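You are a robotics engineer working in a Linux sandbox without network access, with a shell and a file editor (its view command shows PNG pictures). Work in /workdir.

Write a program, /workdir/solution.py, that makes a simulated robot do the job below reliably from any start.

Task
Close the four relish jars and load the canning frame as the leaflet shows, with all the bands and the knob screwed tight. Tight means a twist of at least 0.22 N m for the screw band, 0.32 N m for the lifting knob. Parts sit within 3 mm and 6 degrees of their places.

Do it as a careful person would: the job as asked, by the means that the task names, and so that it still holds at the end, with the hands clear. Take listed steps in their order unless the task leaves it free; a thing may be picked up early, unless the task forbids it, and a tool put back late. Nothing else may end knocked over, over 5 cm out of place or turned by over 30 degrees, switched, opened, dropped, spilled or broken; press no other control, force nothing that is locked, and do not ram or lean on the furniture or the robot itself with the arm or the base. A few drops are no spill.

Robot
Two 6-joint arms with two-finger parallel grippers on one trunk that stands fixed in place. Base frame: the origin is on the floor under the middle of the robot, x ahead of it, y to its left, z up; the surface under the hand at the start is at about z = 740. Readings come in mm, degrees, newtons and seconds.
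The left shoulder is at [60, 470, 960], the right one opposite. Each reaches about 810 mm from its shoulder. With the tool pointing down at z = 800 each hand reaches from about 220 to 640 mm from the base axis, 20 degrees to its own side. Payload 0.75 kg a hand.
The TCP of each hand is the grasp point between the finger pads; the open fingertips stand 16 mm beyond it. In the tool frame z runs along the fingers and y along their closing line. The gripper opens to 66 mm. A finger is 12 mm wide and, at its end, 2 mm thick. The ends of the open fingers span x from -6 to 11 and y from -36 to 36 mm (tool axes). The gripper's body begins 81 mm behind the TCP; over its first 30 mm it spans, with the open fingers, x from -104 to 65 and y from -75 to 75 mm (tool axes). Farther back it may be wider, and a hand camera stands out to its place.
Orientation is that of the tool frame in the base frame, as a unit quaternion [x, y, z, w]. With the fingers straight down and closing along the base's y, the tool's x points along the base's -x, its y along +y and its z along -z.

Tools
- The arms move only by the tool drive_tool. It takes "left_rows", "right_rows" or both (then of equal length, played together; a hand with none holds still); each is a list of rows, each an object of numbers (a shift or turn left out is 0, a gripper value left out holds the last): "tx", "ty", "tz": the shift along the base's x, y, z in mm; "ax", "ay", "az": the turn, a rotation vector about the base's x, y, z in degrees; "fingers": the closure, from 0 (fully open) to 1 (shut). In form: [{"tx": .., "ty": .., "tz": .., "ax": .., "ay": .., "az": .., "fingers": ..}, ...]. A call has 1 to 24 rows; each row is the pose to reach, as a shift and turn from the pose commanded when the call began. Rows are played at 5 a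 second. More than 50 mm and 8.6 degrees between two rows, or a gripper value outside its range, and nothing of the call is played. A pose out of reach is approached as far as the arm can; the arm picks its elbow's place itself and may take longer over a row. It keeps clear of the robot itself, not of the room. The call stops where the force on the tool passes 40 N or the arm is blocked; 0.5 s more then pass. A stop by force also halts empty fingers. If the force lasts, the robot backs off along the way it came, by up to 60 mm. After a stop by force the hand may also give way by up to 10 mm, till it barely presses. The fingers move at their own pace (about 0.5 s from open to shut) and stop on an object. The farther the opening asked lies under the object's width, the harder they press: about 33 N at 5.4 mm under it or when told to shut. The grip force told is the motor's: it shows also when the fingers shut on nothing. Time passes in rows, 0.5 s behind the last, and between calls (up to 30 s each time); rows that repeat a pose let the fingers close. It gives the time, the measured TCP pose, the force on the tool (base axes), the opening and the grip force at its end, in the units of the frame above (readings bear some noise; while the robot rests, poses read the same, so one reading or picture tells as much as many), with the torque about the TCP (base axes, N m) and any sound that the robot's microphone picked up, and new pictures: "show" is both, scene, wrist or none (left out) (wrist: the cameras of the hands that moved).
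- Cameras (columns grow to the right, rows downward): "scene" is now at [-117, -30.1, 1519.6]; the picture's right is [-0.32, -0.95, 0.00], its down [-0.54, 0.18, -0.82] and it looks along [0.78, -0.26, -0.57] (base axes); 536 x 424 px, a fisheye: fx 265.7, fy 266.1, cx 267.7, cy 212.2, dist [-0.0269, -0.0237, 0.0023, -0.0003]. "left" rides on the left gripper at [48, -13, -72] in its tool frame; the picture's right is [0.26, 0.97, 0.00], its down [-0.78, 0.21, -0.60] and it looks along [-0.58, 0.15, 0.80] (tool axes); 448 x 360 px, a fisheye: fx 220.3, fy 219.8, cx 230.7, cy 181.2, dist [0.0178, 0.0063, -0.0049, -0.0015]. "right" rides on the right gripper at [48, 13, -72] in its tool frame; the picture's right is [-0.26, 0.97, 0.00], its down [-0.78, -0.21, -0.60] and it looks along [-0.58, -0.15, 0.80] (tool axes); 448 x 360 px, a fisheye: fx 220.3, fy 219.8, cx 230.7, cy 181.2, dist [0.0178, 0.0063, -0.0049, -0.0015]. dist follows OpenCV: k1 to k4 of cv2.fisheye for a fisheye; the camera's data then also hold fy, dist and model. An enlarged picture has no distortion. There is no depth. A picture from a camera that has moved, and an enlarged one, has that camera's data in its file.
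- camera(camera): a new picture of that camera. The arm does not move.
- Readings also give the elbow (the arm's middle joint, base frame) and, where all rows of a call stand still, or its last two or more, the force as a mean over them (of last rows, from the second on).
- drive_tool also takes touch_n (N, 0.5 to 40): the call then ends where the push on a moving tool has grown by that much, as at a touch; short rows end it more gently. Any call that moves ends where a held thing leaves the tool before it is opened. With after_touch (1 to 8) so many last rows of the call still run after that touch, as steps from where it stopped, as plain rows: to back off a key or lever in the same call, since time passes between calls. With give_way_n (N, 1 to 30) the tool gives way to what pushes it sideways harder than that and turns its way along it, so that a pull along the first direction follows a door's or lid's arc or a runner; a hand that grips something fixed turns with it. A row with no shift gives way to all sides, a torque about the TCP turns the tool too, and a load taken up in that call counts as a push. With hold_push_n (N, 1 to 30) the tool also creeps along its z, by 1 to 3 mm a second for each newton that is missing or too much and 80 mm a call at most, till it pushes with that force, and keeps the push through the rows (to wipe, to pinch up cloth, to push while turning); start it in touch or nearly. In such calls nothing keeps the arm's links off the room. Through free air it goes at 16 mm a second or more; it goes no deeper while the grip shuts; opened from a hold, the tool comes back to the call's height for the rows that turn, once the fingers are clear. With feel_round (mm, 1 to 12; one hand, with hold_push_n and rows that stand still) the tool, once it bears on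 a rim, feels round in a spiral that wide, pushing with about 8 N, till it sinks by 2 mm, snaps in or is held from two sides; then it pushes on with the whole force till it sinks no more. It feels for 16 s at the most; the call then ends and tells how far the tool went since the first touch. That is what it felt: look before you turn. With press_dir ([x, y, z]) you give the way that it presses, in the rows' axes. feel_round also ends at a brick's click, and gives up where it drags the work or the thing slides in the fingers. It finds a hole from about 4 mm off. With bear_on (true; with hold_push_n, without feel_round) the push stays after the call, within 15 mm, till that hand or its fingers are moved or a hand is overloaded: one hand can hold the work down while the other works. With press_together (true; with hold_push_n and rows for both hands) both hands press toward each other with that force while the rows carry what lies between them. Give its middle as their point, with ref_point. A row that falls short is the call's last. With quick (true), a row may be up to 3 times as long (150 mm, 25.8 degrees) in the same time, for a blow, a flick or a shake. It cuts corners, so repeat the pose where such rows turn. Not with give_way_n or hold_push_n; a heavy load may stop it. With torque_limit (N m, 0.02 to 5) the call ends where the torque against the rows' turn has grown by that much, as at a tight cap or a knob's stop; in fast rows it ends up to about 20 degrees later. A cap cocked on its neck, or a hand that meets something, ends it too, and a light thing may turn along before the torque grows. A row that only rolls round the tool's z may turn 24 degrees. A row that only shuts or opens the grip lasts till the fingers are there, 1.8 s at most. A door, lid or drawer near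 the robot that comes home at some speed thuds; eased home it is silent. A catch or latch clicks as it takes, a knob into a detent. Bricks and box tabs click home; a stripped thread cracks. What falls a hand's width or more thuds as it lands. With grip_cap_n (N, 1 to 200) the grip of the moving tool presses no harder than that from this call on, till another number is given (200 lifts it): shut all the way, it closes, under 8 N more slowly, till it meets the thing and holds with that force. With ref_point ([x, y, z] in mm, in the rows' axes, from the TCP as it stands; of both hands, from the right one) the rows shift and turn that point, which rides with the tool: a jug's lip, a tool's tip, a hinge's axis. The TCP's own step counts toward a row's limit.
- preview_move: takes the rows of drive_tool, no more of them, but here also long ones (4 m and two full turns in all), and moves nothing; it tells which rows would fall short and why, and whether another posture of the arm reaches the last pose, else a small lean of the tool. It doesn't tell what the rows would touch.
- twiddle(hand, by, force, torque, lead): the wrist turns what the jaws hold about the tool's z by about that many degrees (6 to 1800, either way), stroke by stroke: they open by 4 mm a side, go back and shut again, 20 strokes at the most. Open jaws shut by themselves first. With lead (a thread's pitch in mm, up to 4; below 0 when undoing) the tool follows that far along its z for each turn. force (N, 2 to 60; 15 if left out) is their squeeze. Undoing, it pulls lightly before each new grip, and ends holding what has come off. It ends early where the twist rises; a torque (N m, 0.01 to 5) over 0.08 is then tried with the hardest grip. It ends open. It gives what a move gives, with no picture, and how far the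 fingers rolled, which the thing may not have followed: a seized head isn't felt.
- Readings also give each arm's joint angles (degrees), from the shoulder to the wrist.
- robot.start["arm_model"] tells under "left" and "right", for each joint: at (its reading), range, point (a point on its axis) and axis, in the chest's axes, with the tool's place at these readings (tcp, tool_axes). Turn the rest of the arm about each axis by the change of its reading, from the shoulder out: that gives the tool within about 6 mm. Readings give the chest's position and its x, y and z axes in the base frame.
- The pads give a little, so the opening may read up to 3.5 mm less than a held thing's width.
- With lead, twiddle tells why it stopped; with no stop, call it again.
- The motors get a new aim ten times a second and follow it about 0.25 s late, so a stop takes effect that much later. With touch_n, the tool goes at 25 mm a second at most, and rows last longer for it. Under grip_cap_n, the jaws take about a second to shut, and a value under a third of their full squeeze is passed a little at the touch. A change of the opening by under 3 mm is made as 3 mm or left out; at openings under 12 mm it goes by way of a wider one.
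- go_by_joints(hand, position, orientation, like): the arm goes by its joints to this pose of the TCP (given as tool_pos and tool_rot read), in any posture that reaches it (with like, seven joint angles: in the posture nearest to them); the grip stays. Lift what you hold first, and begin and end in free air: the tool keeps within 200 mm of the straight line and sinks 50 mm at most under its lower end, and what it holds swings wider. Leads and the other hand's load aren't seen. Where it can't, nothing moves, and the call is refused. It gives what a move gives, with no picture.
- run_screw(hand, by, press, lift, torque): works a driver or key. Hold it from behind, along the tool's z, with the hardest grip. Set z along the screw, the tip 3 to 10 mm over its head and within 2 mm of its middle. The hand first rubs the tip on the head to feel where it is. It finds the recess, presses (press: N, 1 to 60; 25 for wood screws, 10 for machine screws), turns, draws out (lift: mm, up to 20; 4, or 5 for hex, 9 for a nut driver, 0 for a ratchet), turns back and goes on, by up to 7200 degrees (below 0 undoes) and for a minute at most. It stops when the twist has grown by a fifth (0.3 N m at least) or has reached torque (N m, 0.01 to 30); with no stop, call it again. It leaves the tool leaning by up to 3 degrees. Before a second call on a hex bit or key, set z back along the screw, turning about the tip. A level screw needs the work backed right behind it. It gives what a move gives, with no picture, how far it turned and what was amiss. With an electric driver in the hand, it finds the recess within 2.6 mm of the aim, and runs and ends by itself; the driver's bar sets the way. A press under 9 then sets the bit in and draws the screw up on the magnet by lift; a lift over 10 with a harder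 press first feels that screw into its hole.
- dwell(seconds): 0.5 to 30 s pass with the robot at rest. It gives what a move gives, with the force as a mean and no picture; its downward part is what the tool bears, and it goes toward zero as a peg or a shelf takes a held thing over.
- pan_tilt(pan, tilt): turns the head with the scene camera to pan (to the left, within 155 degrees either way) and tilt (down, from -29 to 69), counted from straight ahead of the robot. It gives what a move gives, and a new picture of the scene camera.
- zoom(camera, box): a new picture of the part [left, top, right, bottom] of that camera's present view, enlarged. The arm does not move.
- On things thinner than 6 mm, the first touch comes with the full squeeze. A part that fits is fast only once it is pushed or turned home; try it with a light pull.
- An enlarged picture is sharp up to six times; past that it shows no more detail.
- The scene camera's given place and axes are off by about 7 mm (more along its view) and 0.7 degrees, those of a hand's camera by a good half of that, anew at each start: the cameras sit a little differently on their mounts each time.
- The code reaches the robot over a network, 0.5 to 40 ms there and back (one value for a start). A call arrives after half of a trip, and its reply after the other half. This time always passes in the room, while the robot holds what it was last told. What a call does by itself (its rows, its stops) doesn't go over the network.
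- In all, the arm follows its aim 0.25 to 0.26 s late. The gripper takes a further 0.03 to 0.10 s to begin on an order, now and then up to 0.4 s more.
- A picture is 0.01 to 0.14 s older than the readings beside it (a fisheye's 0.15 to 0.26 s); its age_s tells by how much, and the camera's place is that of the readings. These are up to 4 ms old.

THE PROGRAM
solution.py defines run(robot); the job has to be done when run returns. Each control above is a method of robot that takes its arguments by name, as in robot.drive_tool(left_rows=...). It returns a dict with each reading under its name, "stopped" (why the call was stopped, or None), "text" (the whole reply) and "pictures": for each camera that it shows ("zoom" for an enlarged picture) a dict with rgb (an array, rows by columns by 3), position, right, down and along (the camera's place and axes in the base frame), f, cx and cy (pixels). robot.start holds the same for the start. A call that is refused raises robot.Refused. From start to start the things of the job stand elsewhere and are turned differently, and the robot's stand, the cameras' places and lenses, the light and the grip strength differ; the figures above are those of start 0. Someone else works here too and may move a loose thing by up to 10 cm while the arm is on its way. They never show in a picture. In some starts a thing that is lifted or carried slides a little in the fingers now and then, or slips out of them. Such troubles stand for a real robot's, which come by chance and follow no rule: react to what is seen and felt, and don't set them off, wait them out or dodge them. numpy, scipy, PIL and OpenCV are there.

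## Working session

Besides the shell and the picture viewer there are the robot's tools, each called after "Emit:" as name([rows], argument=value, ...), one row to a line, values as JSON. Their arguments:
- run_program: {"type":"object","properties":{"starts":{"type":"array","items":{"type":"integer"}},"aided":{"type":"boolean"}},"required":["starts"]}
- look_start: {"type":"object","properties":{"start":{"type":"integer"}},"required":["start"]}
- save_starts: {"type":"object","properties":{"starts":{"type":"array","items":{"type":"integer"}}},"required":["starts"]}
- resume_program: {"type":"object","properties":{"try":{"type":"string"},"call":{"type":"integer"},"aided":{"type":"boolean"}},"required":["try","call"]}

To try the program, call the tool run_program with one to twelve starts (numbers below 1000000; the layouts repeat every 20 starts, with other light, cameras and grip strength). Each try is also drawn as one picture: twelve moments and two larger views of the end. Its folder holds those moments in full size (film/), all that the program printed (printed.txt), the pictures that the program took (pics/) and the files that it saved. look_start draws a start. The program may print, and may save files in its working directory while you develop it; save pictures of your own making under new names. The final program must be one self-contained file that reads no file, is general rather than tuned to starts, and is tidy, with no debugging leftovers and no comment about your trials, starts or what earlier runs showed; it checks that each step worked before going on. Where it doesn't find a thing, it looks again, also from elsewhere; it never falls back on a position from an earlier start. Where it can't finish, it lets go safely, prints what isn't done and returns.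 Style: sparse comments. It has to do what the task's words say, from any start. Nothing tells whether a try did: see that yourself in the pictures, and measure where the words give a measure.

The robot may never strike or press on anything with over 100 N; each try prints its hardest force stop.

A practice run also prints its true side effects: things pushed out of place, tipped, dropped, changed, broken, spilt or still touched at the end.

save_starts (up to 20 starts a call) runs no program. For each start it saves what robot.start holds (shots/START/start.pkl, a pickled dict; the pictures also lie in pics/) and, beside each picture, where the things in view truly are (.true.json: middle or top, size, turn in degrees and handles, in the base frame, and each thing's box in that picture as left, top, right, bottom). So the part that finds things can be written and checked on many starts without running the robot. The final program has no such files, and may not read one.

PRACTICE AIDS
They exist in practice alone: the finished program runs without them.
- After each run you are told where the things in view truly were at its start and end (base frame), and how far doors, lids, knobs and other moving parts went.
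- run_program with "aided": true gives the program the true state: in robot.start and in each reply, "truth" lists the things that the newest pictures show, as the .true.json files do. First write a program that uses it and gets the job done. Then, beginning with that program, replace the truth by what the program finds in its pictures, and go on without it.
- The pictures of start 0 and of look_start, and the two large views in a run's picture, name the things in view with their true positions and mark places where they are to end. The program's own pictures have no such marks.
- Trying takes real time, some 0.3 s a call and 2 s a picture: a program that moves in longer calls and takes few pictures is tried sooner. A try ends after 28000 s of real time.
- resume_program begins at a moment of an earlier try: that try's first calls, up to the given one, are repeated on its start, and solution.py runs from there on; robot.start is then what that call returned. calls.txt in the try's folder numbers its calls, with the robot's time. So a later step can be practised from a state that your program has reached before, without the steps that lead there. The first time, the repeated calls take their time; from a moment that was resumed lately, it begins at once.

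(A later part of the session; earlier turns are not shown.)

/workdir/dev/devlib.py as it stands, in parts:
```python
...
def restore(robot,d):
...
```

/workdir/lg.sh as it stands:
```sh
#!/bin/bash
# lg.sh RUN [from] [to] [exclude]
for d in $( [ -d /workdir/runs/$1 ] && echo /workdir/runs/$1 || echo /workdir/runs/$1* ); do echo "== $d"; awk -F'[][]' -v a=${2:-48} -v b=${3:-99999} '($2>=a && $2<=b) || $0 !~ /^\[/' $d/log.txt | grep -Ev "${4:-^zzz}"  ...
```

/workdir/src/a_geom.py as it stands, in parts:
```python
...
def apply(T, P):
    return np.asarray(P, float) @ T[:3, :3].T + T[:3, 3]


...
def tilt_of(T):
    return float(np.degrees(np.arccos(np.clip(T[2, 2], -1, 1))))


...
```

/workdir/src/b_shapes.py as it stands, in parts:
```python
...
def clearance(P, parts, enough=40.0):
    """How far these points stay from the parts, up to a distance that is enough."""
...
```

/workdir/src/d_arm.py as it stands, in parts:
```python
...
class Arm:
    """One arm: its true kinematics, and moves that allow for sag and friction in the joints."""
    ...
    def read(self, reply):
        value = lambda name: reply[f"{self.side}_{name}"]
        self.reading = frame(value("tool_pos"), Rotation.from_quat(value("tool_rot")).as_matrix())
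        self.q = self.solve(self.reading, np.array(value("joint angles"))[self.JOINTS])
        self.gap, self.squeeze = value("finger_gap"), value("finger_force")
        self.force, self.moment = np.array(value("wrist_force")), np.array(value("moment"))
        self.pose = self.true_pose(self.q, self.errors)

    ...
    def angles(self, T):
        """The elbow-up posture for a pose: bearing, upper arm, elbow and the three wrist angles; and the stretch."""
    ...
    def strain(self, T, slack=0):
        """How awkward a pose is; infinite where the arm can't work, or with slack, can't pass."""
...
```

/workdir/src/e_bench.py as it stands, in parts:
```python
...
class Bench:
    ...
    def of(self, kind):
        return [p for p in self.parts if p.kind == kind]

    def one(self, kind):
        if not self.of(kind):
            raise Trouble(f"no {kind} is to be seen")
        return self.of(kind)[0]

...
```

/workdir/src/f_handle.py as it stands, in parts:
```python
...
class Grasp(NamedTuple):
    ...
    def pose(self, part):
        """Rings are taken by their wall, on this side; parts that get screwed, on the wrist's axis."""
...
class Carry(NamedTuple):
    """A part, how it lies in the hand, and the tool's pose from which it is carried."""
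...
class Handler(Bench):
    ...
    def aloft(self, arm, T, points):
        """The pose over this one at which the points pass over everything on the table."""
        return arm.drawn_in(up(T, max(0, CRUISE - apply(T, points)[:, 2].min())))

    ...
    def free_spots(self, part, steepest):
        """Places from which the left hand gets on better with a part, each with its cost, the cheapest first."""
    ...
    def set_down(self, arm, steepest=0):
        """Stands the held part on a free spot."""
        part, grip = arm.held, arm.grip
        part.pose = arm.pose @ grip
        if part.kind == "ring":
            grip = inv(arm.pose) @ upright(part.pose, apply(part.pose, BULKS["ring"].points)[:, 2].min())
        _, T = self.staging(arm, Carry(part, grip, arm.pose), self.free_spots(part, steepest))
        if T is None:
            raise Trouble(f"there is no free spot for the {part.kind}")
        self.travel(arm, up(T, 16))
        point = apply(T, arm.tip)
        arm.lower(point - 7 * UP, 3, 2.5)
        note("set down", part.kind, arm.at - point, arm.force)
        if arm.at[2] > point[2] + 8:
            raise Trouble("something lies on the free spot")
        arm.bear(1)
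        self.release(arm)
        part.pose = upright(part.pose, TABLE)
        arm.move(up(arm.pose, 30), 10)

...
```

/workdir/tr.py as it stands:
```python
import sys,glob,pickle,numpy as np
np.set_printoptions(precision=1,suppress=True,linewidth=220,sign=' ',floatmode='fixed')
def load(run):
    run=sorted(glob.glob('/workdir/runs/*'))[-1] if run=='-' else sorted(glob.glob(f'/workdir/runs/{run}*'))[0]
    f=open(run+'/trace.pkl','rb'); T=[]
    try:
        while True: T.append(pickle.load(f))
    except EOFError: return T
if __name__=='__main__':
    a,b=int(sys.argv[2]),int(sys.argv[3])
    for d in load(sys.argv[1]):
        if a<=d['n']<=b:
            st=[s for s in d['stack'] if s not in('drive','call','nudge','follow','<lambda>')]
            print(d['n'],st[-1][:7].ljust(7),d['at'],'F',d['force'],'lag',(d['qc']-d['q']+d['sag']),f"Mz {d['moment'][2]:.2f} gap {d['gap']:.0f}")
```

```bash
cd /workdir && cat dev/mock.py; cat src/b_shapes.py | sed -n 100,217p
```

```text
import os,glob,json,pickle,sys,time,traceback
for f in sorted(glob.glob('src/[a-g]_*.py')): exec(open(f).read())
exec(open('dev/util.py').read())
V=len(sys.argv)==2
L=[]
judge=lambda:0
def note(tag,*a):
    if V and tag in('fetch','drag','trouble'): print(tag,*a)
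    if tag=='fetch': L.append(f"{a[0][0]}{'' if a[3] else a[2][0].upper()}{a[4].lean:.0f}")
    if tag=='drag': L.append(f"DRAG{a[2][0]}{a[3].lean:.0f}>{norm((a[0]+a[1])[:2]-(60,470)):.0f}")
    if tag=='trouble' and 'no way' in str(a[0]):
        tb=a[0].__traceback__
        while tb.tb_next: tb=tb.tb_next
        v=tb.tb_frame.f_locals; arm=v['arm']
        L.append(str([(k,X[:3,3].round(),arm.angles(X)[0][3:].round(),round(arm.angles(X)[1]),round(clearance(apply(X,v['points']),v['self'].of('rails'),9))) for k,X in(('from',arm.pose),('start',v['start']),('end',v['end']),('T',v['T']))]).replace('array','')+str([f.name for f in traceback.extract_tb(a[0].__traceback__)][2:]))
    if tag=='trouble': L.append(f'!!{a[0]}'); raise SystemError
class MArm(Arm):
    def follow(s,path,rest=1,fingers=None):
        if fingers is not None: s.gap=66*(1-fingers)
        for T in path:
            if s.strain(T,1)==np.inf: L.append(f'?reach{s.angles(T)[0][3:].round()},{s.angles(T)[1]:.0f}'); break
        for T in path[:-3]:
            if s.job.dragging: break
            O=[p for p in s.job.parts if p is not s.held and not(s.held and s.held.kind in('plate','cross','knob') and p.kind=='base') and not (s.held and s.held.kind=='jar' and p.kind in('plate',))]
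            c=[(clearance(apply(T,s.points()),[p],5),p.kind) for p in O]
            if min(c)[0]<-.5: L.append(f'?hit:{min(c)[1]}{min(c)[0]:.0f}:{traceback.extract_stack()[-2].name}/{traceback.extract_stack()[-3].name}'); break
        s.pose=path[-1]
    def jump(s,T): s.pose=T
    def settle(s,p,*a): s.pose=frame(p-s.at)@s.pose
    def lower(s,p,*a):
        p=p.copy(); n=traceback.extract_stack()[-2].name; p[2]+={'set_down':7,'push_home':5,'touch':5}.get(n,0); s.settle(p); return True
    def bear(s,*a): pass
    wiggle=relax=nudge=load=bear
    def steps_for(s,*a): return 0
    twist=.5
    def held_down(s): return True
    def set_fingers(s,o,*a):
        s.gap=o or HOLDS[s.job.kind].gap; s.job.dragging=(o==0 and s.job.kind=='base')
class MJob(Job):
    dragging=False
    def look(s,*a,**k): pass
    def check_grip(s,arm): arm.held.pose=arm.pose@arm.grip
    def close_on(s,arm,part,*a): s.kind=part.kind; return super().close_on(arm,part,*a)
    def grip_to_turn(s,part): s.kind=part.kind; super().grip_to_turn(part)
    tries=0
    def misfit(s,part,*a,**k):
        if part.kind=='plate': s.tries+=1; return 9*UP*(s.tries<3),UP
        return np.zeros(3),UP
    def swivel(s,*a): s.dragging=True; super().swivel(*a); s.dragging=False; L.append(f'swivel{180-tilt_of(s.left.pose):.0f}')
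    def compare(s,*a,**k): return 1
    def survey(s): 
        for a in s.arms: s.park(a)
    def turn(s,part,*a):
        s.left.pose=s.left.pose@frame(R=rot((0,0,2*STROKE)))
        for t in range(0,360,30):
            c=clearance(apply(s.left.pose@frame(R=rot((0,0,t))),hand_points(53)),s.of('rails'),5)
            if c<4: L.append(f'?sweep{c:.0f}'); break
        part.level=TABLE+LEVELS[part.kind]
    def let_go(s,part): s.left.gap=HOLDS[part.kind].opening-3; s.left.pose=up(s.left.pose,24); part.pose=upright(part.pose,part.level)
    def twist_band(s,band,side): s.left.pose=up(s.left.pose,20); return .4
class R: pass
for n in map(int,sys.argv[1:]):
    r=R(); r.start=pickle.load(open(f'shots/{n}/start.pkl','rb'))
    T=[]
    for f in glob.glob(f'shots/{n}/pics/*.true.json'):
        d=json.load(open(f)); d=d if isinstance(d,list) else d.get('things',d)
        for p in truth_parts([t for t in d if t['name'] in KIND]):
            if all(norm(p.at-q.at)>2 for q in T): T.append(p)
    j=MJob(r); j.left,j.right=j.arms=tuple(MArm(r,s) for s in('left','right'))
    for a in j.arms: a.job=j; a.parked=True
    m=np.mean([p.at for p in T if p.kind=='ring'],0); c=[p.at for p in T if p.kind=='cross'][0]
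    rails=Part('rails',standing(round((m[0]-425)/50)*50+425,m[1]-8)); j.parts=[rails]+T
    LEAF={18:-65,19:-76,3:-95,5:-79,7:-94,8:-57,0:-81,1:-114,10:-65,11:-126,14:-76,15:-96}; mid=LEAF.get(n,-90)
    for f in sorted(glob.glob('runs/*/ck/begun.pkl')):
        if f>'runs/064' and int(f.split('start')[1].split('/')[0])%20==n:
            d=pickle.load(open(f,'rb')); e=np.mean([p['pose'][:3,3] for p in d['parts'] if p['kind']=='ring'],0)-m
            rails.pose=standing(*([p['pose'][:3,3] for p in d['parts'] if p['kind']=='rails'][0]-e)[:2])
            if d.get('leaflet'): mid=np.mean(d['leaflet'][0])
    if n==3: rails.pose=standing(425,100)
    rails.bulk=furniture(mid-219,mid+219)
    rng=np.random.default_rng(n)
    for p in T:
        if p.kind=='ring' and p.tilt>3: p.pose=nudged(up(p.pose,5),np.r_[0,0,0,0,p.tilt*np.sign(p.at[0]-rails.at[0]),0])
    for f in sorted(glob.glob('runs/*/ck/begun.pkl')):
        if f>'runs/064' and int(f.split('start')[1].split('/')[0])%20==n:
            d=pickle.load(open(f,'rb'))
            if len(d['parts'])==21:
                j.parts=[Part(p['kind'],p['pose']) for p in d['parts']]; j.one('rails').bulk=rails.bulk
    for k,cnt in j.COUNTS.items():
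        while len(j.of(k))<cnt:
            p=Part(k,standing(*(rails.at[:2]+rng.uniform((-25,-560),(300,-200)))))
            if clearance(apply(p.pose,BULKS[k].points),j.parts)>22 and norm(p.at[:2]-(60,-470))<705: j.parts.append(p)
    L.clear(); t=time.time()
    a=topview(j,str(n))
    try:
        for a_ in j.arms[::-1]:
            a_.picture=lambda: a_.pose
            L.append('sw'+','.join(f"{norm((X[:3,3]-a_.shoulder)[:2]):.0f}" for X in list(j.sweep(a_))))
        if not os.environ.get('DRY'): j.work()
    except SystemError: pass
    print(n,rails.at[:2].round(),f'{time.time()-t:.0f}s',' '.join(L),j.one('base').at[:2].round(),flush=True)
    cv2.imwrite(f'tmp/lay{n}a.png',a); cv2.imwrite(f'tmp/lay{n}b.png',topview(j,str(n)))
        across = (y - gap / 2 - 2.9 * t) / (.1 + 10.9 * np.maximum(t, 0))
        return BLACK * ((t > 0) & (t < 1.6) & (across > 0) & (across < 1) & (x > -2 - 11.5 * t)
                        & (x < 8.5 + (10.6 - 2.9 * across) * t))

    curves = []
    for mirror in ((1, 1, 1), (1, -1, 1)):
        a, b = ((P + (0, gap / 2, 0)) * mirror for P in (tip, root))
        curves += [segment(a[k], b[k], 20) for k in range(4)] + [segment(a[k], a[k + 1], 6) for k in (0, 2)]
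    return Shape(80, 1, [], curves, solid=solid)


PITCH = 41.0
SQUARE = ("base", "plate", "cross")
SHAPES = {
    "base": Shape(121, 118, [(MIRROR, [(0, 4), (4, 4), (4, 116), (3, 118), (0, 118)]),
                             (METAL, [(0, 115), (3, 118), (0, 118)])],
                  square(85, 0, 40) + square(85, 15.5, 40) + fourfold([segment((85, 85, 0), (85, 85, 15.5), 3)])
                  + [circle(3, 118, n=12)], [(4, 30, 115, 14)], base_solid),
    "plate": Shape(115, 50, hub(9.9, 30, 50), square(81, 28) + square(81, 30)
                   + [circle(r, 49.7, n=30) for r in (4.7, 9.8)]
                   + fourfold([circle(28.8, z, PITCH, PITCH, 36) for z in (28, 30)]),
                   [(9.9, 30, 50, 6)], plate_solid),
    "jar": Shape(29, 75, [(GLASS, [(0, 0), (28.2, 0), (28.2, 54.3), (23.7, 65), (23.7, 71.4), (19.3, 71.4),
                                   (19.3, 75), (17.05, 75), (17.05, 50), (0, 50)]),
                          (YELLOW, (27.2, 28.2, 4, 52.5)), (SHADE, (17.05, 17.65, 66.2, 74.4)),
                          (YELLOW, (0, 17.75, 40, 66.2))],
                 [circle(*c) for c in ((28.2, 4), (28.2, 52.5), (28.2, 54.3), (23.7, 71.4), (17.05, 74.4),
                                       (16.9, 66.2), (19.3, 74.4))], [(28.2, 6, 52.5, 14), (23.7, 65, 71.4, 3)]),
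    "ring": Shape(24, 4, [(RED, (19.7, 23.6, 0, 4))], [circle(r, z) for r in (19.7, 23.6) for z in (.4, 3.6)]),
    "lid": Shape(24, 12, [(WHITE, [(0, 0), (16, 0), (16, 6.5), (23.4, 6.5), (23.4, 11.5), (22.7, 12), (0, 12)])],
                 [circle(23.4, 6.5), circle(23.4, 11.5)], [(23.4, 6.5, 11.5, 3)]),
    "band": Shape(28, 19, [(GOLD, [(24, 0), (26.8, 0), (26.8, 18.4), (26.3, 19), (17.85, 19), (17.85, 16.5),
                                   (24, 16.5)]), (SHADE, (0, 23.8, 0, .5))],
                  [circle(*c) for c in ((26.8, .2), (26.8, 18.4), (17.85, 18.6), (17.85, 16.5))],
                  [(26.8, 0, 18.4, 8)]),
    "cross": Shape(90, 18, hub(12, 0, 18),
                   fourfold([segment((14, y, z), (83.3, y, z), 14) for y in (-8, 8) for z in (0, 3)]
                            + [segment((83.3, -8, z), (83.3, 8, z), 4) for z in (0, 3)])
                   + [circle(r, 17.7, n=40) for r in (4.7, 11.9)], [(12, 4, 17, 6)], cross_solid),
    "knob": Shape(20, 24, [(BLACK, [(0, 0), (9.5, 0), (9.5, 12), (18.2, 12), (18.2, 19.5), (14.8, 24), (0, 24)])],
                  [circle(9.5, 0, n=40), circle(18.2, 12), circle(18.2, 19.5), circle(14.8, 24)],
                  [(18.2, 12, 19.5, 5), (9.5, 0, 12, 4)]),
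    "rails": Shape(145, 8, [], [segment((x, -144, z), (x, 144, z), 60) for x in (-14, -8, 8, 14) for z in (0, 8)]
                   + [segment((x - 3, y, 8), (x + 3, y, 8), 10) for x in (-11, 11) for y in (-144, 144)],
                   solid=rails_solid),
    "leaflet": Shape(215, 60, [], [segment((0, -214, 0), (0, 214, 0), 30)]
                     + [segment((0, y, 0), (10, y, 60), 20) for y in (-214, 214)], solid=leaflet_solid),
}


# ---------------------------------------------------------------- keeping clear

class Bulk:
    """The room a thing takes: upright tubes (r0, r1, z0, z1) and boxes (two corners)."""

    def __init__(self, tubes=(), boxes=()):
        self.tubes, self.boxes = tubes, np.array(boxes, float).reshape(-1, 2, 3)
        self.radius = max([t[1] for t in tubes] + [norm(np.abs(b[:, :2]).max(0)) for b in self.boxes])
        rims = [circle(r, z, n=int(r) + 6)[0] for _, r, *heights in tubes for z in heights]
        self.points = np.vstack(rims + [lattice(*b, 12) for b in self.boxes if self.radius < 150] + [(0, 0, 0)])

    def distance(self, P):
        r, z = np.hypot(P[:, 0], P[:, 1]), P[:, 2]
        gaps = [(np.maximum(r - r1, r0 - r if r0 else -r1), np.maximum(z0 - z, z - z1)) for r0, r1, z0, z1 in self.tubes]
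        gaps += [np.maximum(low - P, P - high).T for low, high in self.boxes]
        return min(float(np.min(np.linalg.norm(np.maximum(g, 0), axis=0) + np.minimum(np.max(g, 0), 0))) for g in gaps)


def lattice(low, high, step):
    ticks = [np.linspace(a, b, int(np.ceil((b - a) / step)) + 1) for a, b in zip(low, high)]
    return np.stack(np.meshgrid(*ticks), -1).reshape(-1, 3)


@lru_cache(maxsize=None)
def hand_points(opening):
    """Points on the fingers, the camera and the gripper's body, in the tool's frame."""
    depth = (-81, -45, -20, 16)
    fingers = []
    for z in np.linspace(-81, 16, 21):
        x0, x1, y0, y1 = (np.interp(z, depth, v) for v in ((-32, -28, -14, -2.5), (32, 29, 19, 9), (3, 3, 2.5, 0),
                                                           (36, 23, 14, 1.5)))
        fingers.append(lattice((x0, y0, z), (x1, y1, z), 8) + (0, opening / 2, 0))
    fingers = np.vstack(fingers)
    return np.vstack([fingers, fingers * (1, -1, 1), lattice((32, -32, -81), (66, 32, -62), 10),
                      lattice((-38, -76, -81), (38, 76, -81), 10), lattice((-106, -28, -81), (-38, 28, -81), 10),
                      lattice((-40, -76, -115), (66, 76, -115), 30), lattice((-122, -28, -145), (-122, 28, -100), 30),
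                      lattice((-40, -40, -230), (40, 40, -160), 80)])


def furniture(right, left):
    """The rails, the wall, and the leaflet that leans on it between these two edges."""
    return Bulk([], [[(x - 3, -144, 0), (x + 3, 144, 8)] for x in (-11, 11)] + [[(366, -1500, 0), (600, 1500, 900)]]
                + [[(294 + z / 6.5, right, z), (400, left, z + 52)] for z in range(0, 300, 50)])


# The rails are the landmark of the table: its top, the leaflet and the wall are given from their middle.
TOP = np.array([(-80, -630), (370, 470)])
BULKS = {
    "base": Bulk([(0, 4.1, 0, 118)], [[(-85, -85, 0), (85, 85, 15.5)]]),
    "plate": Bulk([(0, 9.9, 30, 50)], [[(-81, -81, 0), (81, 81, 30)]]),
    "jar": Bulk([(0, 28.2, 0, 57), (0, 23.7, 57, 75)]),
    "ring": Bulk([(19.7, 23.6, 0, 4)]),
    "lid": Bulk([(0, 16.5, 0, 6), (0, 23.4, 6, 12)]),
    "band": Bulk([(0, 26.8, 0, 19)]),
    "cross": Bulk([(0, 12, 0, 18)], [[(-83.3, -8, 0), (83.3, 8, 3)], [(-8, -83.3, 0), (8, 83.3, 3)]]),
    "knob": Bulk([(0, 9.5, 0, 12), (0, 18.2, 12, 24)]),
    "rails": furniture(-400, 220),
}


def clearance(P, parts, enough=40.0):
    """How far these points stay from the parts, up to a distance that is enough."""
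    low, high = P[:, :2].min(0), P[:, :2].max(0)
    for part in parts:
        bulk, middle = part.bulk, part.at[:2]
        if norm(np.clip(middle, low, high) - middle) < bulk.radius + enough + 20:
            enough = min(enough, bulk.distance(apply(inv(part.pose), P)))
    return enough
```

View /workdir/runs/064_start4/film.png

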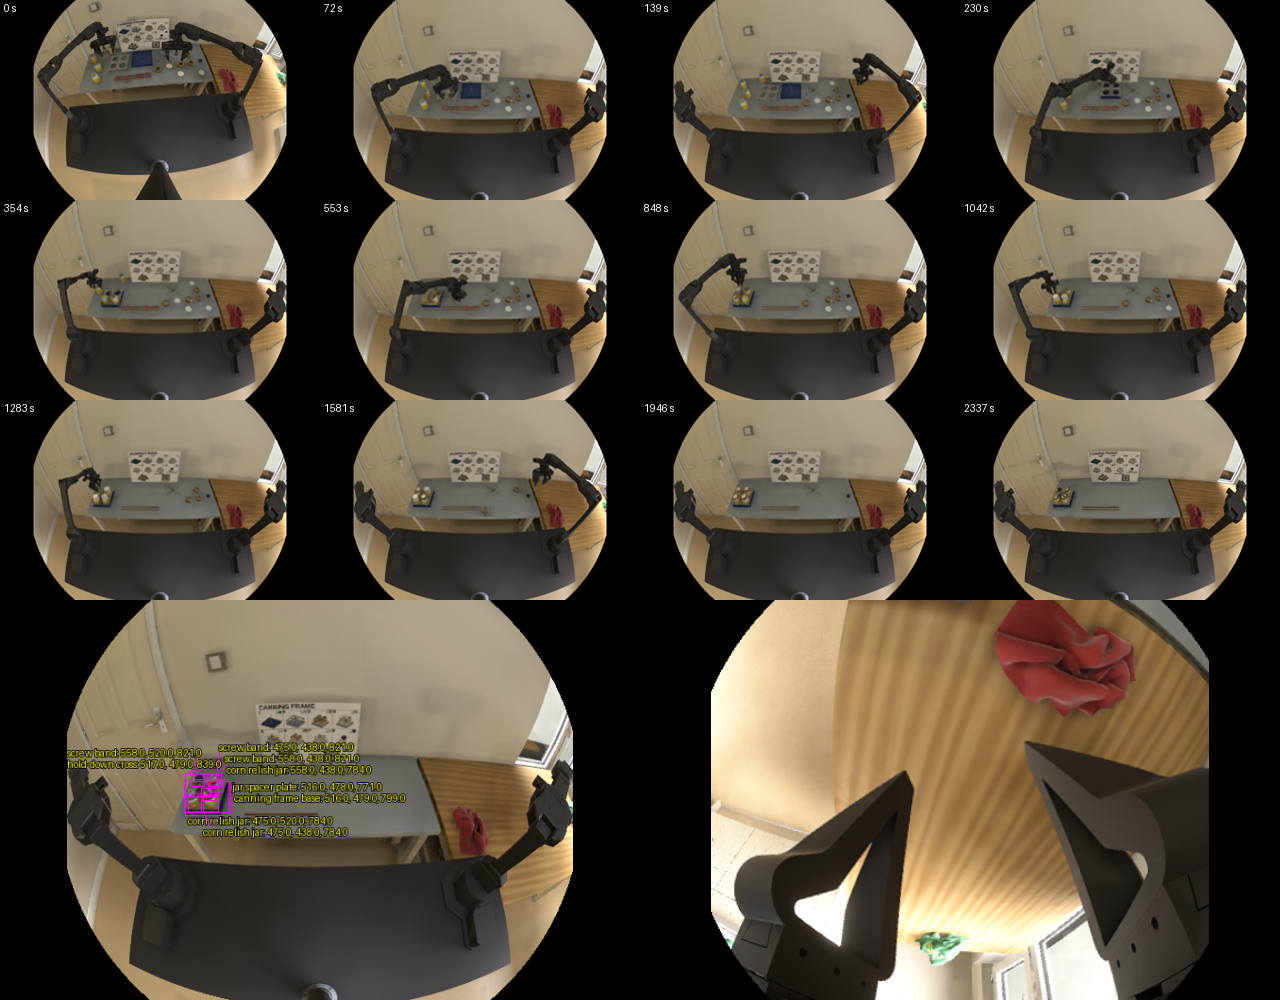

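```bash
cd /workdir && cat dev/util.py | head -60; cat > dev/load.py <<'E'
import os,glob,json,pickle,sys,time,traceback
for f in sorted(glob.glob('src/[a-g]_*.py')): exec(open(f).read())
exec(open('dev/devlib.py').read().split('_call=Arm.call')[0])
def note(*a): pass
class R: pass
def load(run,tag):
    return restore(R(),pickle.load(open(f'runs/{run}/ck/{tag}.pkl','rb')))
E
cat > tmp/t.py <<'E'
exec(open('dev/load.py').read())
for run in '064_start2','064_start9','064_start0','064_start8':
    j=load(run,'end'); arm=[a for a in j.arms if a.held][0]; part=arm.held
    part.pose=arm.pose@arm.grip
    print(run,arm.side,part.kind,part.at,'tilt',tilt_of(part.pose),'rails',j.one('rails').at,'base',j.one('base').at)
    print(' arm',arm.angles(arm.pose), arm.strain(arm.pose,1))
    for st in 0,25:
        sp=j.free_spots(part,st); print(len(sp),[(round(c,1),s[:2].round()) for c,s in sp[:6]])
    c=Carry(part,arm.grip,arm.pose)
    st=j.aloft(arm,arm.pose,c.points); print(' aloft',arm.angles(st),arm.strain(st,1), clearance(apply(st,c.points),j.of('rails')))
E
python tmp/t.py
```

```text
import pickle,sys,os,time
np.set_printoptions(precision=2,suppress=True,linewidth=200)
def draw(view,outlines,sc=1,text=''):
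    im=np.clip(view.rgb*110,0,255).astype(np.uint8)[...,::-1].copy()
    im[view.clear==0]=im[view.clear==0]//2+np.uint8([40,0,40])
    im=cv2.resize(im,None,fx=sc,fy=sc,interpolation=cv2.INTER_CUBIC)
    for o in outlines:
        if not len(o): continue
        P,uv,n,g=o.project(); _,_,off,cl=o.measure(4)
        for p,f,c in zip(uv,off,cl):
            col=(0,255,0) if abs(f)<1.5 and c>.3 else (255,0,255)
            cv2.circle(im,(int(((p[0]+.5)*sc-.5)*16),int(((p[1]+.5)*sc-.5)*16)),14,col,-1,cv2.LINE_AA,4)
    cv2.putText(im,text,(4,14),0,.5,(0,255,255),1)
    return im
def sheet(ims,n=4,name='tmp/a.png',size=None):
    if size: ims=[cv2.resize(i,None,fx=size/max(i.shape[:2]),fy=size/max(i.shape[:2]),interpolation=cv2.INTER_AREA) for i in ims]
    h=max(i.shape[0] for i in ims); w=max(i.shape[1] for i in ims)
    M=np.zeros((h*((len(ims)+n-1)//n),w*min(n,len(ims)),3),np.uint8)
    for k,i in enumerate(ims): M[k//n*h:k//n*h+i.shape[0],k%n*w:k%n*w+i.shape[1]]=i
    cv2.imwrite(name,M)
KIND={'canning frame base':'base','jar spacer plate':'plate','corn relish jar':'jar','sealing ring':'ring','jar lid':'lid','hold-down cross':'cross','screw band':'band','lifting knob':'knob'}
def truth_parts(T):
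    out=[]
    for t in T:
        k=KIND[t['name']]; c=t['centre']
        z=c[2]-t['size'][2]/2
        if abs(z-740)<1: z=740
        p=Part(k,standing(c[0],c[1],z,t['yaw']+(45 if k=='cross' else 0))); p.tilt=t['tilt']; out.append(p)
    return out
def topview(j,title='',S=.42):
    W,H=int(1250*S),int(620*S); im=np.full((H,W,3),255,np.uint8)
    px=lambda p:(int((690-p[1])*S),int((850-p[0])*S))
    lo,hi=j.top; cv2.rectangle(im,px(lo),px(hi),(150,150,150),1)
    for r,c in((475,(0,200,0)),(584,(0,0,255)),(722,(200,200,255))): cv2.circle(im,px((60,470)),int(r*S),c,1)
    for r,c in((584,(0,0,255)),(722,(200,200,255))): cv2.circle(im,px((60,-470)),int(r*S),c,1)
    col=dict(base=(200,80,0),plate=(120,120,120),jar=(0,190,220),ring=(0,0,220),lid=(200,200,0),band=(0,120,170),cross=(60,60,60),knob=(0,0,0),rails=(0,90,140))
    for p in j.parts:
        B=p.bulk
        for t in B.tubes: cv2.circle(im,px(p.at),int(t[1]*S),col[p.kind],1,cv2.LINE_AA)
        for a,b in B.boxes:
            cv2.polylines(im,[np.int32([px(q) for q in apply(p.pose,[(a[0],a[1],0),(a[0],b[1],0),(b[0],b[1],0),(b[0],a[1],0)])])],True,col[p.kind],1,cv2.LINE_AA)
    cv2.putText(im,title,(4,H-6),0,.5,(0,0,0),1)
    return im
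064_start2 left ring [428.9 -56.5 776.9] tilt 1.7423255219980485 rails [424.3  53.8 740. ] base [516.9 363.1 740. ]
 arm (array([-61. ,  72.3,  33. ,  24.2,  64.5, -70.2]), 580.9044164762681) 1.5131938800498173
33 [(np.float64(1.3), array([491., 125.])), (np.float64(1.5), array([509., 143.])), (np.float64(1.5), array([491., 161.])), (np.float64(1.7), array([509., 179.])), (np.float64(1.8), array([491., 197.])), (np.float64(1.8), array([526., 197.]))]
33 [(np.float64(1.2), array([491.,  90.])), (np.float64(1.3), array([491., 125.])), (np.float64(1.3), array([509., 107.])), (np.float64(1.4), array([491.,  54.])), (np.float64(1.5), array([509., 143.])), (np.float64(1.5), array([509.,  72.]))]
 aloft (array([-61. ,  64.5,  26.2,  22.2,  77.9, -64.2]), 590.0) 2.6037932860861464 40.0
064_start9 right lid [495.7  -6.  748.7] tilt 1.00813528665294 rails [426.4  44.5 740. ] base [508.9 355.3 740. ]
 arm (array([47. , 68.7, 43.5, -0.6, 46.7,  2.5]), 562.6866537198072) 0.018453339335370415
32 [(np.float64(0.9), array([493., 134.])), (np.float64(1.1), array([511., 152.])), (np.float64(1.2), array([493., 169.])), (np.float64(1.2), array([528., 169.])), (np.float64(1.3), array([511., 187.])), (np.float64(1.4), array([493., 205.]))]
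32 [(np.float64(0.7), array([493.,  98.])), (np.float64(0.8), array([493.,  63.])), (np.float64(0.9), array([511., 116.])), (np.float64(0.9), array([493., 134.])), (np.float64(1.0), array([511.,  80.])), (np.float64(1.0), array([528., 134.]))]
 aloft (array([47. , 59.4, 34. , -0.5, 65.5,  2.3]), 579.2643777838606) 0.9281115284315644 40.0
064_start0 right lid [ 413.  -171.5  769.1] tilt 0.47463876168263314 rails [428.4  52.9 740. ] base [494.6 329.3 740. ]
 arm (array([ 34.4,  40.5,  95.3,  25.1,  32. , -61. ]), 408.3063593157582) 0.3711485405299017
62 [(np.float64(2.1), array([495., 124.])), (np.float64(2.3), array([495., 160.])), (np.float64(2.4), array([513., 178.])), (np.float64(2.5), array([495., 196.])), (np.float64(4.3), array([495., 463.])), (np.float64(4.3), array([599., 445.]))]
62 [(np.float64(1.9), array([495.,  89.])), (np.float64(2.1), array([495., 124.])), (np.float64(2.1), array([513., 107.])), (np.float64(2.2), array([495.,  53.])), (np.float64(2.2), array([513., 142.])), (np.float64(2.3), array([495., 160.]))]
 aloft (array([ 34.4,  27.3,  89.5,  17.1,  49.7, -50.6]), 430.2190441777875) 0.20871391440432252 40.0
064_start8 right lid [ 434.6 -287.1  771.4] tilt 0.46712215752581837 rails [426.3   0.8 740. ] base [507.6 328.7 740. ]
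 arm (array([ 34.5,  36.6, 101.8, -30.6,  36.6,  88.9]), 382.00984169804894) 0.6474648092137989
52 [(np.float64(2.8), array([493., 126.])), (np.float64(2.9), array([511., 144.])), (np.float64(3.0), array([493., 161.])), (np.float64(3.1), array([476., 179.])), (np.float64(3.2), array([511., 179.])), (np.float64(3.2), array([406., 197.]))]
52 [(np.float64(2.6), array([493.,  90.])), (np.float64(2.8), array([493., 126.])), (np.float64(2.8), array([511., 108.])), (np.float64(2.8), array([493.,  54.])), (np.float64(2.9), array([511., 144.])), (np.float64(3.0), array([511.,  72.]))]
 aloft (array([ 34.5,  22.7,  95.9, -21.9,  54.3,  76.7]), 405.6521322190183) 0.40907986310839856 40.0
```

```bash
cd /workdir && for r in runs/064_*; do echo "$r: $(grep -h 'set down' $r/log.txt | sed -E 's/set down //; s/  +/ /g; s/\[ /[/g' | awk '{printf "%s | ", $0}')"; done | cut -c1-900; grep -h "table" runs/064_start9/log.txt; python tr.py 064_start9 699 708; python tr.py 064_start0 426 432;  python tr.py 064_start0 446 451
```

```text
runs/064_start0: [229] jar [0.5 0.9 1.3] [-0.4 1.1 6.1] | [281] jar [1.3 -0.3 2.2] [-8.9 -0.3 6.5] | [335] ring [1. -1.3 -3.2] [-1.9 1. 8. ] | [387] ring [1.9 -1. -2.6] [-2.8 2.8 5.6] | [530] ring [2. -1.5 2.8] [-3.9 2.6 4.8] | 
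runs/064_start1: [318] ring [0.1 -0.1 -6.6] [-3.6 1.5 5.9] | [367] ring [0.3 -0.2 -0.4] [-3.5 2.9 5.4] | [440] ring [2.4 -1.1 -0.9] [-7.7 3.8 7. ] | [496] ring [1. 1.7 -2.7] [-3.8 -4.9 6.2] | [528] ring [1.7 -0.8 0.3] [-4. 2.9 7.4] | [582] lid [2.3 2.3 1.2] [-6. -6.8 6.6] | [650] lid [1.3 1.4 0.9] [-4. -4.4 4.6] | [717] lid [0.9 2.3 1.5] [-4.1 -3.7 5.4] | [790] lid [2.4 2.6 1.2] [0.6 -0.1 5.8] | [881] band [1.2 1.1 0.6] [-3.6 -5.1 4.6] | [1039] band [2.6 2.1 0.7] [0.2 -0.1 6.4] | [1224] band [1.7 1.1 0.7] [-1.1 -2.4 7.2] | [1390] band [1. 1.2 1.7] [-6.2 -6.6 5.8] | [1534] cross [-0.5 1.1 -0.8] [-5.3 -4.8 5. ] | [1559] cross [2.5 -1.2 -0.5] [-2.5 2. 5.3] | [1622] knob [1.8 0.7 0.8] [-3.4 -6.1 5.8] | [1645] knob [0.2 0. 0.9] [-4.7 3.8 7.5] | 
runs/064_start12: [315] ring [1.5 -1.4 -4.1] [-2.8 1.8 11.8] | [434] ring [0.4 0.3 -4.5] [-5.3 -9.2 10. ] | [494] lid [1.2 1. 1.3] [-3.2 -5.2 7.3] | [572] lid [1. 0.6 0.9] [-4.2 -5.6 9.1] | [649] lid [0.8 2.7 1. ] [-2.4 -2.7 7.5] | [726] lid [1. 0.4 1.7] [-4.7 -5.8 5.8] | [795] band [0.2 0.7 0.8] [-1.6 -1.8 7.4] | [968] band [1.3 1.1 1.1] [-1.4 -1.4 10.4] | [1164] band [1.7 1.3 0.7] [-2.1 -3.1 10. ] | [1301] band [0.4 0.2 1.1] [-2.5 -3.2 5.1] | [1518] cross [1.2 1.1 0.6] [-0.3 -2.6 4.9] | [1603] knob [2.8 2.6 2. ] [-0.5 -2.2 4.7] | 
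runs/064_start13: [325] jar [0.3 -0. 2.3] [-4.5 0. 6.4] | [426] ring [0.3 -0.2 -0. ] [-5.3 5. 7. ] | [500] ring [0.1 -0.2 -3.1] [-6.3 4.8 7.6] | [551] ring [0.1 -1.1 1.5] [-5. 3.2 16.4] | [736] lid [-0.1 -0.1 1.7] [-2.7 -4.2 7.6] | [887] lid [1.6 2.4 2.1] [-2.6 -4. 9.2] | [954] band [-0.1 0.1 2.1] [-4.4 -6.1 10.7] | [1101] band [1.1 1.5 1.4] [-1.8 -3.8 9.1] | [1251] band [-0.4 -0.1 1.6] [-4.1 -3.8 9.1] | [1384] band [-0. 0.1 1.9] [-3.9 -3.8 8.4] | [1564] cross [1.9 0.9 3.3] [-1.9 -2.9 6. ] | [1628] knob [0.3 0.8 3.3] [-2.4 -1.5 10.7] | [1653] knob [3.1 -2. 0.7] [-1.8 1.9 6.1] | 
runs/064_start16: [298] jar [-0.9 -0.3 1.9] [-9.1 -0.2 8.8] | [362] ring [1.1 0.2 -5.7] [-3.8 5.4 14.3] | [461] ring [0.3 -1. 1. ] [-3.7 3.2 6.6] | [517] ring [3. -2.7 1.6] [-2.5 3.1 5.7] | [579] lid [1.4 1.6 2.2] [-3.4 -3.2 5.7] | [647] lid [0.7 0.5 2.1] [-4.5 -4.7 5. ] | [734] lid [0.1 0.1 1.7] [-2. -4.2 6.5] | [801] lid [0.3 0.1 2. ] [-3.1 -4.1 5.7] | [867] band [1.3 1.6 1.6] [-3.8 -3.2 5.9] | [1020] band [1. 1.1 1.5] [-2.7 -3.3 6.7] | [1179] band [0.8 0.8 1.6] [-5.3 -5.9 7.1] | [1318] band [1. 1. 1.8] [2.2 0.2 4.7] | [1503] cross [0.7 1.2 -0.1] [-4.6 -4.6 4.6] | [1567] knob [1.2 1.5 3.1] [-4.5 -3.5 5.1] | 
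runs/064_start17: [98] plate [2.7 -1.7 17.4] [-7.3 4.9 10.6] | [101] plate [2.5 -1.1 17.5] [-6.1 5.5 9.9] | 
runs/064_start2: [276] jar [0.2 0.3 1.2] [-2.2 2.6 5.6] | 
runs/064_start3: 
runs/064_start4: [244] jar [1.5 0.7 0.4] [-3.6 0.1 8.6] | [293] jar [2.9 -0.2 1.8] [-4.5 1.8 5.8] | [347] ring [1.4 -0.7 -2.1] [0.8 -0.2 7.2] | [401] ring [1.5 -0.9 0.5] [-0.7 0.4 6.2] | [519] ring [1.4 -0.5 0.6] [-4.5 3.9 9.3] | [606] lid [1.7 2.6 2. ] [1.8 0.2 5.6] | [684] lid [1.4 1.2 1.4] [-0.4 -2.6 6.5] | [756] lid [1.7 1.6 1.3] [-5.1 -4.5 5.7] | [915] lid [0.4 2.9 6.2] [-5. -4.7 8.9] | [1110] band [0.3 0.7 0.9] [-4.9 -6.3 7.6] | [1293] band [1.2 1.6 1.3] [-2.1 -1. 12.3] | [1449] band [0.1 0.2 1.2] [-5.1 -5.7 7.4] | [1630] cross [1.6 -1.1 0.8] [-3.7 3.5 5.7] | [1692] knob [1.9 1.9 3.1] [-2.3 -4.8 10.7] | [1715] knob [0.6 -0.5 6.2] [-5.2 4. 7.6] | 
runs/064_start6: [216] plate [0.4 -0.3 0.1] [-3.5 2. 9.3] | [413] jar [0.7 0.8 1.6] [-2.2 0.8 7.6] | [484] ring [-0.7 1.8 -7. ] [-2.7 1.4 1.6] | [616] ring [0.5 -0.7 0.7] [-5. 4.4 8.9] | [679] lid [1.1 1. 0.9] [-0.9 -1. 5.6] | [757] lid [0.9 0.9 1.1] [-3.1 -4.1 8.1] | [830] lid [1.2 0.8 1.3] [-2.8 -3.3 7.1] | [905] lid [-0.4 0.3 1.1] [-5.3 -3.7 7. ] | [973] band [1.9 2.1 0.2] [-1.9 -3.8 10.3] | [1100] band [0.5 0.3 0.7] [-5.3 -5.8 10.1] | [1256] band [1.6 1.6 0.8] [-2.2 -3.2 5.1] | [1464] band [0.3 0. 0.2] [-4.2 -5.7 12.9] | [1623] cross [1.6 -0.2 -0.5] [-3.8 -5.6 5.3] | [1645] cross [0.4 -0.8 0.3] [-5.5 3.8 4.8] | [1733] knob [2.4 1.8 1.5] [-3.3 -4.7 4.7] | 
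runs/064_start8: [281] jar [2.3 -1.7 2. ] [-2.8 0.8 5.3] | [339] ring [1.7 -1.7 -5. ] [-1.5 0.3 11.4] | [411] ring [-0.1 -0.7 0.5] [-5.7 4.5 13. ] | [489] ring [2. -0.9 0.4] [-3.2 3.5 5.9] | [544] ring [1.1 1. -4.1] [-5.1 -7.2 7.2] | [567] ring [2.9 -2.1 0.6] [0.3 -0.2 5.8] | 
runs/064_start9: [270] jar [3.7 0. 1.3] [-2.4 -1.6 11.9] | [369] ring [0.8 -0.7 -4.2] [-1.6 1.4 6.7] | [425] ring [2. -1.5 1.3] [-2.1 1.1 6. ] | [510] ring [0.5 -0.1 -2. ] [-5.6 6. 6.1] | [565] lid [2. 2.9 3.2] [-4. -4.4 6.5] | [632] lid [1. 1.8 3.2] [-4. -3.3 5. ] | [707] lid [2.4 2.9 8.2] [-0.5 0.3 9.7] | 
[53] table left [-0.5  1.   1.9] [-8.7  7.7 13.5]
[61] table right [-0.5 -0.1  0.4] [-10.5  -0.8  14.5]
699 lower   [ 604.5 -498.2  748.6] F [-0.5  0.0  0.7] lag [-0.1  1.3  0.2  0.3  0.3 -0.4] Mz -0.02 gap 58
700 set_fin [ 604.1 -498.1  748.3] F [ 2.8  0.6  1.4] lag [-0.1  0.4  0.2  0.4  0.1 -0.4] Mz 0.02 gap 45
701 move    [ 598.7 -499.0  765.5] F [-0.3 -0.2 -2.0] lag [ 0.0 -1.4 -0.4  0.1  0.2  0.1] Mz -0.01 gap 45
704 travel  [493.3  -6.4 759.0] F [ 0.5  0.7  1.0] lag [ 0.0  1.2  0.8 -0.2 -0.5  0.4] Mz 0.01 gap 45
705 lower   [492.4  -9.5 748.2] F [-5.1 -5.8  3.9] lag [-0.2  1.5  0.2  0.1 -0.2 -0.2] Mz 0.04 gap 45
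706 lower   [495.5  -6.0 748.2] F [-0.7 -1.6  4.3] lag [-0.1  1.9  0.1 -0.1  0.2  0.0] Mz -0.02 gap 45
707 lower   [495.6  -5.9 748.2] F [-0.5  0.3  9.7] lag [-0.1  2.5  0.1 -0.1  0.6  0.0] Mz 0.03 gap 45
426 lower   [417.9 -16.5 759.2] F [-0.1  0.0  1.9] lag [ 0.1  1.1  0.7  0.0 -0.7  0.1] Mz -0.02 gap 22
427 lower   [417.3 -16.2 755.3] F [-0.6  3.0  0.5] lag [ 0.1  1.1  0.4  0.1 -0.8  0.0] Mz -0.04 gap 22
428 lower   [418.6 -17.8 753.0] F [ 0.9 -1.3  0.8] lag [ 0.1  1.2  0.2 -0.0 -0.2  0.0] Mz 0.00 gap 22
429 lower   [416.9 -15.2 748.8] F [-3.4  5.8  0.5] lag [ 0.0  1.0  0.2  0.2 -0.3 -0.0] Mz 0.02 gap 22
430 set_fin [420.6 -13.4 749.4] F [ 2.2 -0.1  3.2] lag [ 0.4  0.0  0.5  0.4 -0.6  0.5] Mz -0.13 gap 9
431 set_fin [418.7 -15.6 749.7] F [ 1.7 -4.1 -0.4] lag [ 0.2  0.1  0.4  0.1 -0.3  0.4] Mz -0.03 gap 22
446 lower   [ 417.7   11.8  754.0] F [ 1.0 -1.1  1.2] lag [ 0.1  1.5 -0.4 -0.1  0.5  0.2] Mz 0.03 gap 22
447 lower   [ 417.8   11.7  751.2] F [ 0.8 -0.4  1.6] lag [ 0.1  1.5 -0.3 -0.1  0.3  0.2] Mz 0.01 gap 22
448 lower   [ 417.8   11.8  746.6] F [-4.4  5.4  0.4] lag [ 0.1  0.8  0.4 -0.0 -0.3  0.1] Mz -0.05 gap 22
449 set_fin [ 417.9   11.8  746.4] F [ 3.5 -4.2  0.2] lag [ 0.1 -0.1  0.2 -0.2  0.1 -0.7] Mz 0.36 gap 9
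450 set_fin [ 417.3   12.0  746.1] F [ 1.0 -1.9 -0.1] lag [ 0.1 -0.0  0.1 -0.2  0.1  0.2] Mz 0.01 gap 22
```

```bash
cd /workdir && X='JUDGE|^\[[0-9]+\] (jar|ring|lid|band|cross|knob|rails|base|plate) \[|CHECK|table|dragged|stock'; ./lg.sh 064_start8 340 430 "$X"; python tr.py 064_start8 376 387;  python tr.py 064_start8 398 407; grep -h STOP runs/064_start1/log.txt | cut -c1-200
```

```text
== /workdir/runs/064_start8
[342] fetch ring [408. 195.3 740. ] left True G(-45,0,0,1)
[344] m ring 0.99 [0. 0.5 -0.5 -0. ] err [0.9 5.9 -0.5] tilt 1/0
[346] m ring 1.00 [0. -0.3 0.2 -0. ] err [0.9 5.6 -0.3] tilt 1/0
[352] at grasp ring G(-45,0,0,1) [-0.4 0.3 0.3] [-6.6 5.2 9.1]
[355] grip ring 1.00 [1. 0.8 -0.9 0. ] err [2.6 6.1 -0.9] tilt 3/1 [2.3 22.9 17.4]
[357] m jar 0.85 [0.2 0.4 -0.6 -0.1] err [-0.6 7.2 -1.1] | held 0.98 [-0.3 0.3 0.7] err [0.4 6.8 -0.4] tilt 7/9
[359] m jar 0.84 [0.6 -0.6 0.2 0.2] err [-0. 6.5 -0.3] | held 0.96 [0. -0.2 0.2] err [0.3 6.6 -0.4] tilt 7/10
[367] ring down [-1. -0.3 -0.2] [-1.6 0.5 1.3]
[372] m ring 0.79 [-0.3 0.4 0.9 -0.5] err [0.7 6.9 0.9] tilt 1/0
[372] sits ring [-0.6 0. 0.1] [1.6 0.4]
[372] fetch ring [428.9 50.9 747.2] left False G(-45,20,0,1)
[374] m ring 0.98 [-0.8 0.3 0.8 0. ] err [3.3 6.3 -0. ] tilt 1/0
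[376] m ring 0.95 [-0.4 0.1 0.4 -0. ] err [2.9 6.4 0.4] tilt 1/0
[384] at grasp ring G(-45,20,0,1) [0.5 0.3 -0.5] [-1.5 1.2 0.3]
[385] STOP stopped in row 2 (left hand): the force on the tool passed its limit at 40 N (the readings are from after the stop); the commanded pose is now the md one None
[385] TEXT stopped in row 2 (left hand): the force on the tool passed its limit at 40 N (the readings are from after the stop); the commanded pose is now the md one
[385] TROUBLE stopped in row 2 (left hand): the force on the tool passed its limit at 40 N (the readings are from after the stop); the commanded pose is now the md one ['place_ring', 'fetch'
[392] fetch ring [432.6 50.6 747.8] left True G(-90,0,0,1)
[395] m ring 0.99 [0.2 0.7 0.6 -0. ] err [2.9 5.4 0.3] tilt 1/0
[397] m ring 0.98 [-0.3 0.2 0.5 0. ] err [2.6 5.6 0.8] tilt 1/0
[403] at grasp ring G(-90,0,0,1) [-0.8 0.5 -0.8] [-0.5 0.3 1.3]
[405] STOP stopped in row 5 (left hand): the force on the tool passed its limit at 57 N (the readings are from after the stop); the commanded pose is now the md one None
[405] TEXT stopped in row 5 (left hand): the force on the tool passed its limit at 57 N (the readings are from after the stop); the commanded pose is now the md one
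[405] TROUBLE stopped in row 5 (left hand): the force on the tool passed its limit at 57 N (the readings are from after the stop); the commanded pose is now the md one ['place_ring', 'fetch'
[411] set down ring [-0.1 -0.7 0.5] [-5.7 4.5 13. ]
[420] fetch ring [493.7 124.4 739.2] left True G(-45,0,0,1)
[423] m ring 1.00 [-0.8 -0.3 0.8 -0. ] err [2. 7.3 0.1] tilt 1/0
[425] m ring 1.00 [-0.1 -0.1 0.5 0. ] err [1.9 7.2 0.6] tilt 1/0
[429] at grasp ring G(-45,0,0,1) [-1. 0.5 0.3] [-4.5 3.6 1.5]
377 settle  [ 421.1   32.6  774.1] F [-1.9  2.5  0.8] lag [ 0.2  0.2  0.6  0.0 -0.5 -0.1] Mz 0.01 gap 22
378 settle  [ 421.0   30.9  774.4] F [ 2.0 -1.3 -0.1] lag [ 0.2  0.2  0.5 -0.0 -0.5  0.1] Mz 0.00 gap 22
379 lower   [ 419.0   30.6  764.9] F [ 1.6 -1.3  1.6] lag [-0.0  1.3  0.4 -0.1  0.0 -0.0] Mz 0.06 gap 22
380 lower   [ 420.0   31.9  759.8] F [ 0.5 -0.6  2.1] lag [-0.0  1.3  0.4 -0.5 -0.2  0.6] Mz 0.00 gap 22
381 lower   [ 418.8   33.5  754.5] F [-2.9  3.5  1.1] lag [ 0.1  1.2  0.1 -0.3 -0.7  0.5] Mz -0.04 gap 22
382 lower   [ 419.9   31.2  752.5] F [-1.5  1.5  1.3] lag [ 0.1  1.2  0.2 -0.5 -0.7  0.8] Mz -0.02 gap 22
383 lower   [ 420.1   30.8  752.5] F [-1.8  1.4  1.2] lag [-0.1  1.3  0.1 -0.5 -0.4  0.5] Mz -0.01 gap 22
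384 lower   [ 420.8   31.8  751.0] F [-1.5  1.2  0.3] lag [ 0.1  1.3  0.1 -0.7 -0.4  0.9] Mz 0.01 gap 22
385 set_fin [ 422.7   31.4  752.7] F [ 1.1 -1.5 -0.5] lag [ 0.0  1.6  0.4  0.0  0.0  0.0] Mz 0.00 gap 5
387 travel  [  420.2   379.3  1005.9] F [-0.2 -0.9 -2.1] lag [-0.2 -0.9 -0.3  0.1  0.2 -0.2] Mz 0.01 gap 5
398 settle  [ 413.9   47.2  771.6] F [-0.4  1.1  0.3] lag [ 0.1  0.3  0.1  0.2 -0.2 -0.0] Mz -0.02 gap 22
399 settle  [ 412.4   48.4  771.2] F [ 0.2  1.0  0.5] lag [ 0.2  0.4 -0.2  0.0  0.5  0.1] Mz 0.03 gap 22
400 lower   [ 412.8   47.8  763.0] F [-0.1 -1.0  1.6] lag [ 0.1  1.2  0.4  0.0  0.0 -0.1] Mz -0.02 gap 22
401 lower   [ 410.8   50.0  755.9] F [-0.6  1.7  1.7] lag [ 0.1  1.1  0.3  0.1 -0.2 -0.1] Mz -0.01 gap 22
402 lower   [ 410.8   49.3  752.6] F [-0.4  0.9  1.2] lag [ 0.1  1.1  0.3 -0.2 -0.4  0.0] Mz -0.01 gap 22
403 lower   [ 411.2   49.1  748.3] F [-0.5  0.3  1.3] lag [-0.1  0.9  0.3 -0.0 -0.4  0.1] Mz 0.00 gap 22
404 set_fin [ 415.4   48.2  748.3] F [ 2.4 -1.3 -3.8] lag [ 0.2  0.1 -0.2  0.2  0.8 -0.0] Mz 0.02 gap 5
405 move    [ 438.8   49.2  760.0] F [-0.8  0.6  1.0] lag [ 0.0  1.5  0.4  0.0  0.0  0.0] Mz 0.02 gap 3
407 travel  [ 494.2  126.2  757.7] F [ 0.2 -0.2  1.1] lag [-0.0  1.2  0.5 -0.2 -0.3  0.4] Mz -0.01 gap 3
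[1494] STOP stopped in row 1 (left hand): the force on the tool passed its limit at 42 N (the readings are from after the stop); the commanded pose is now the measured one None
```

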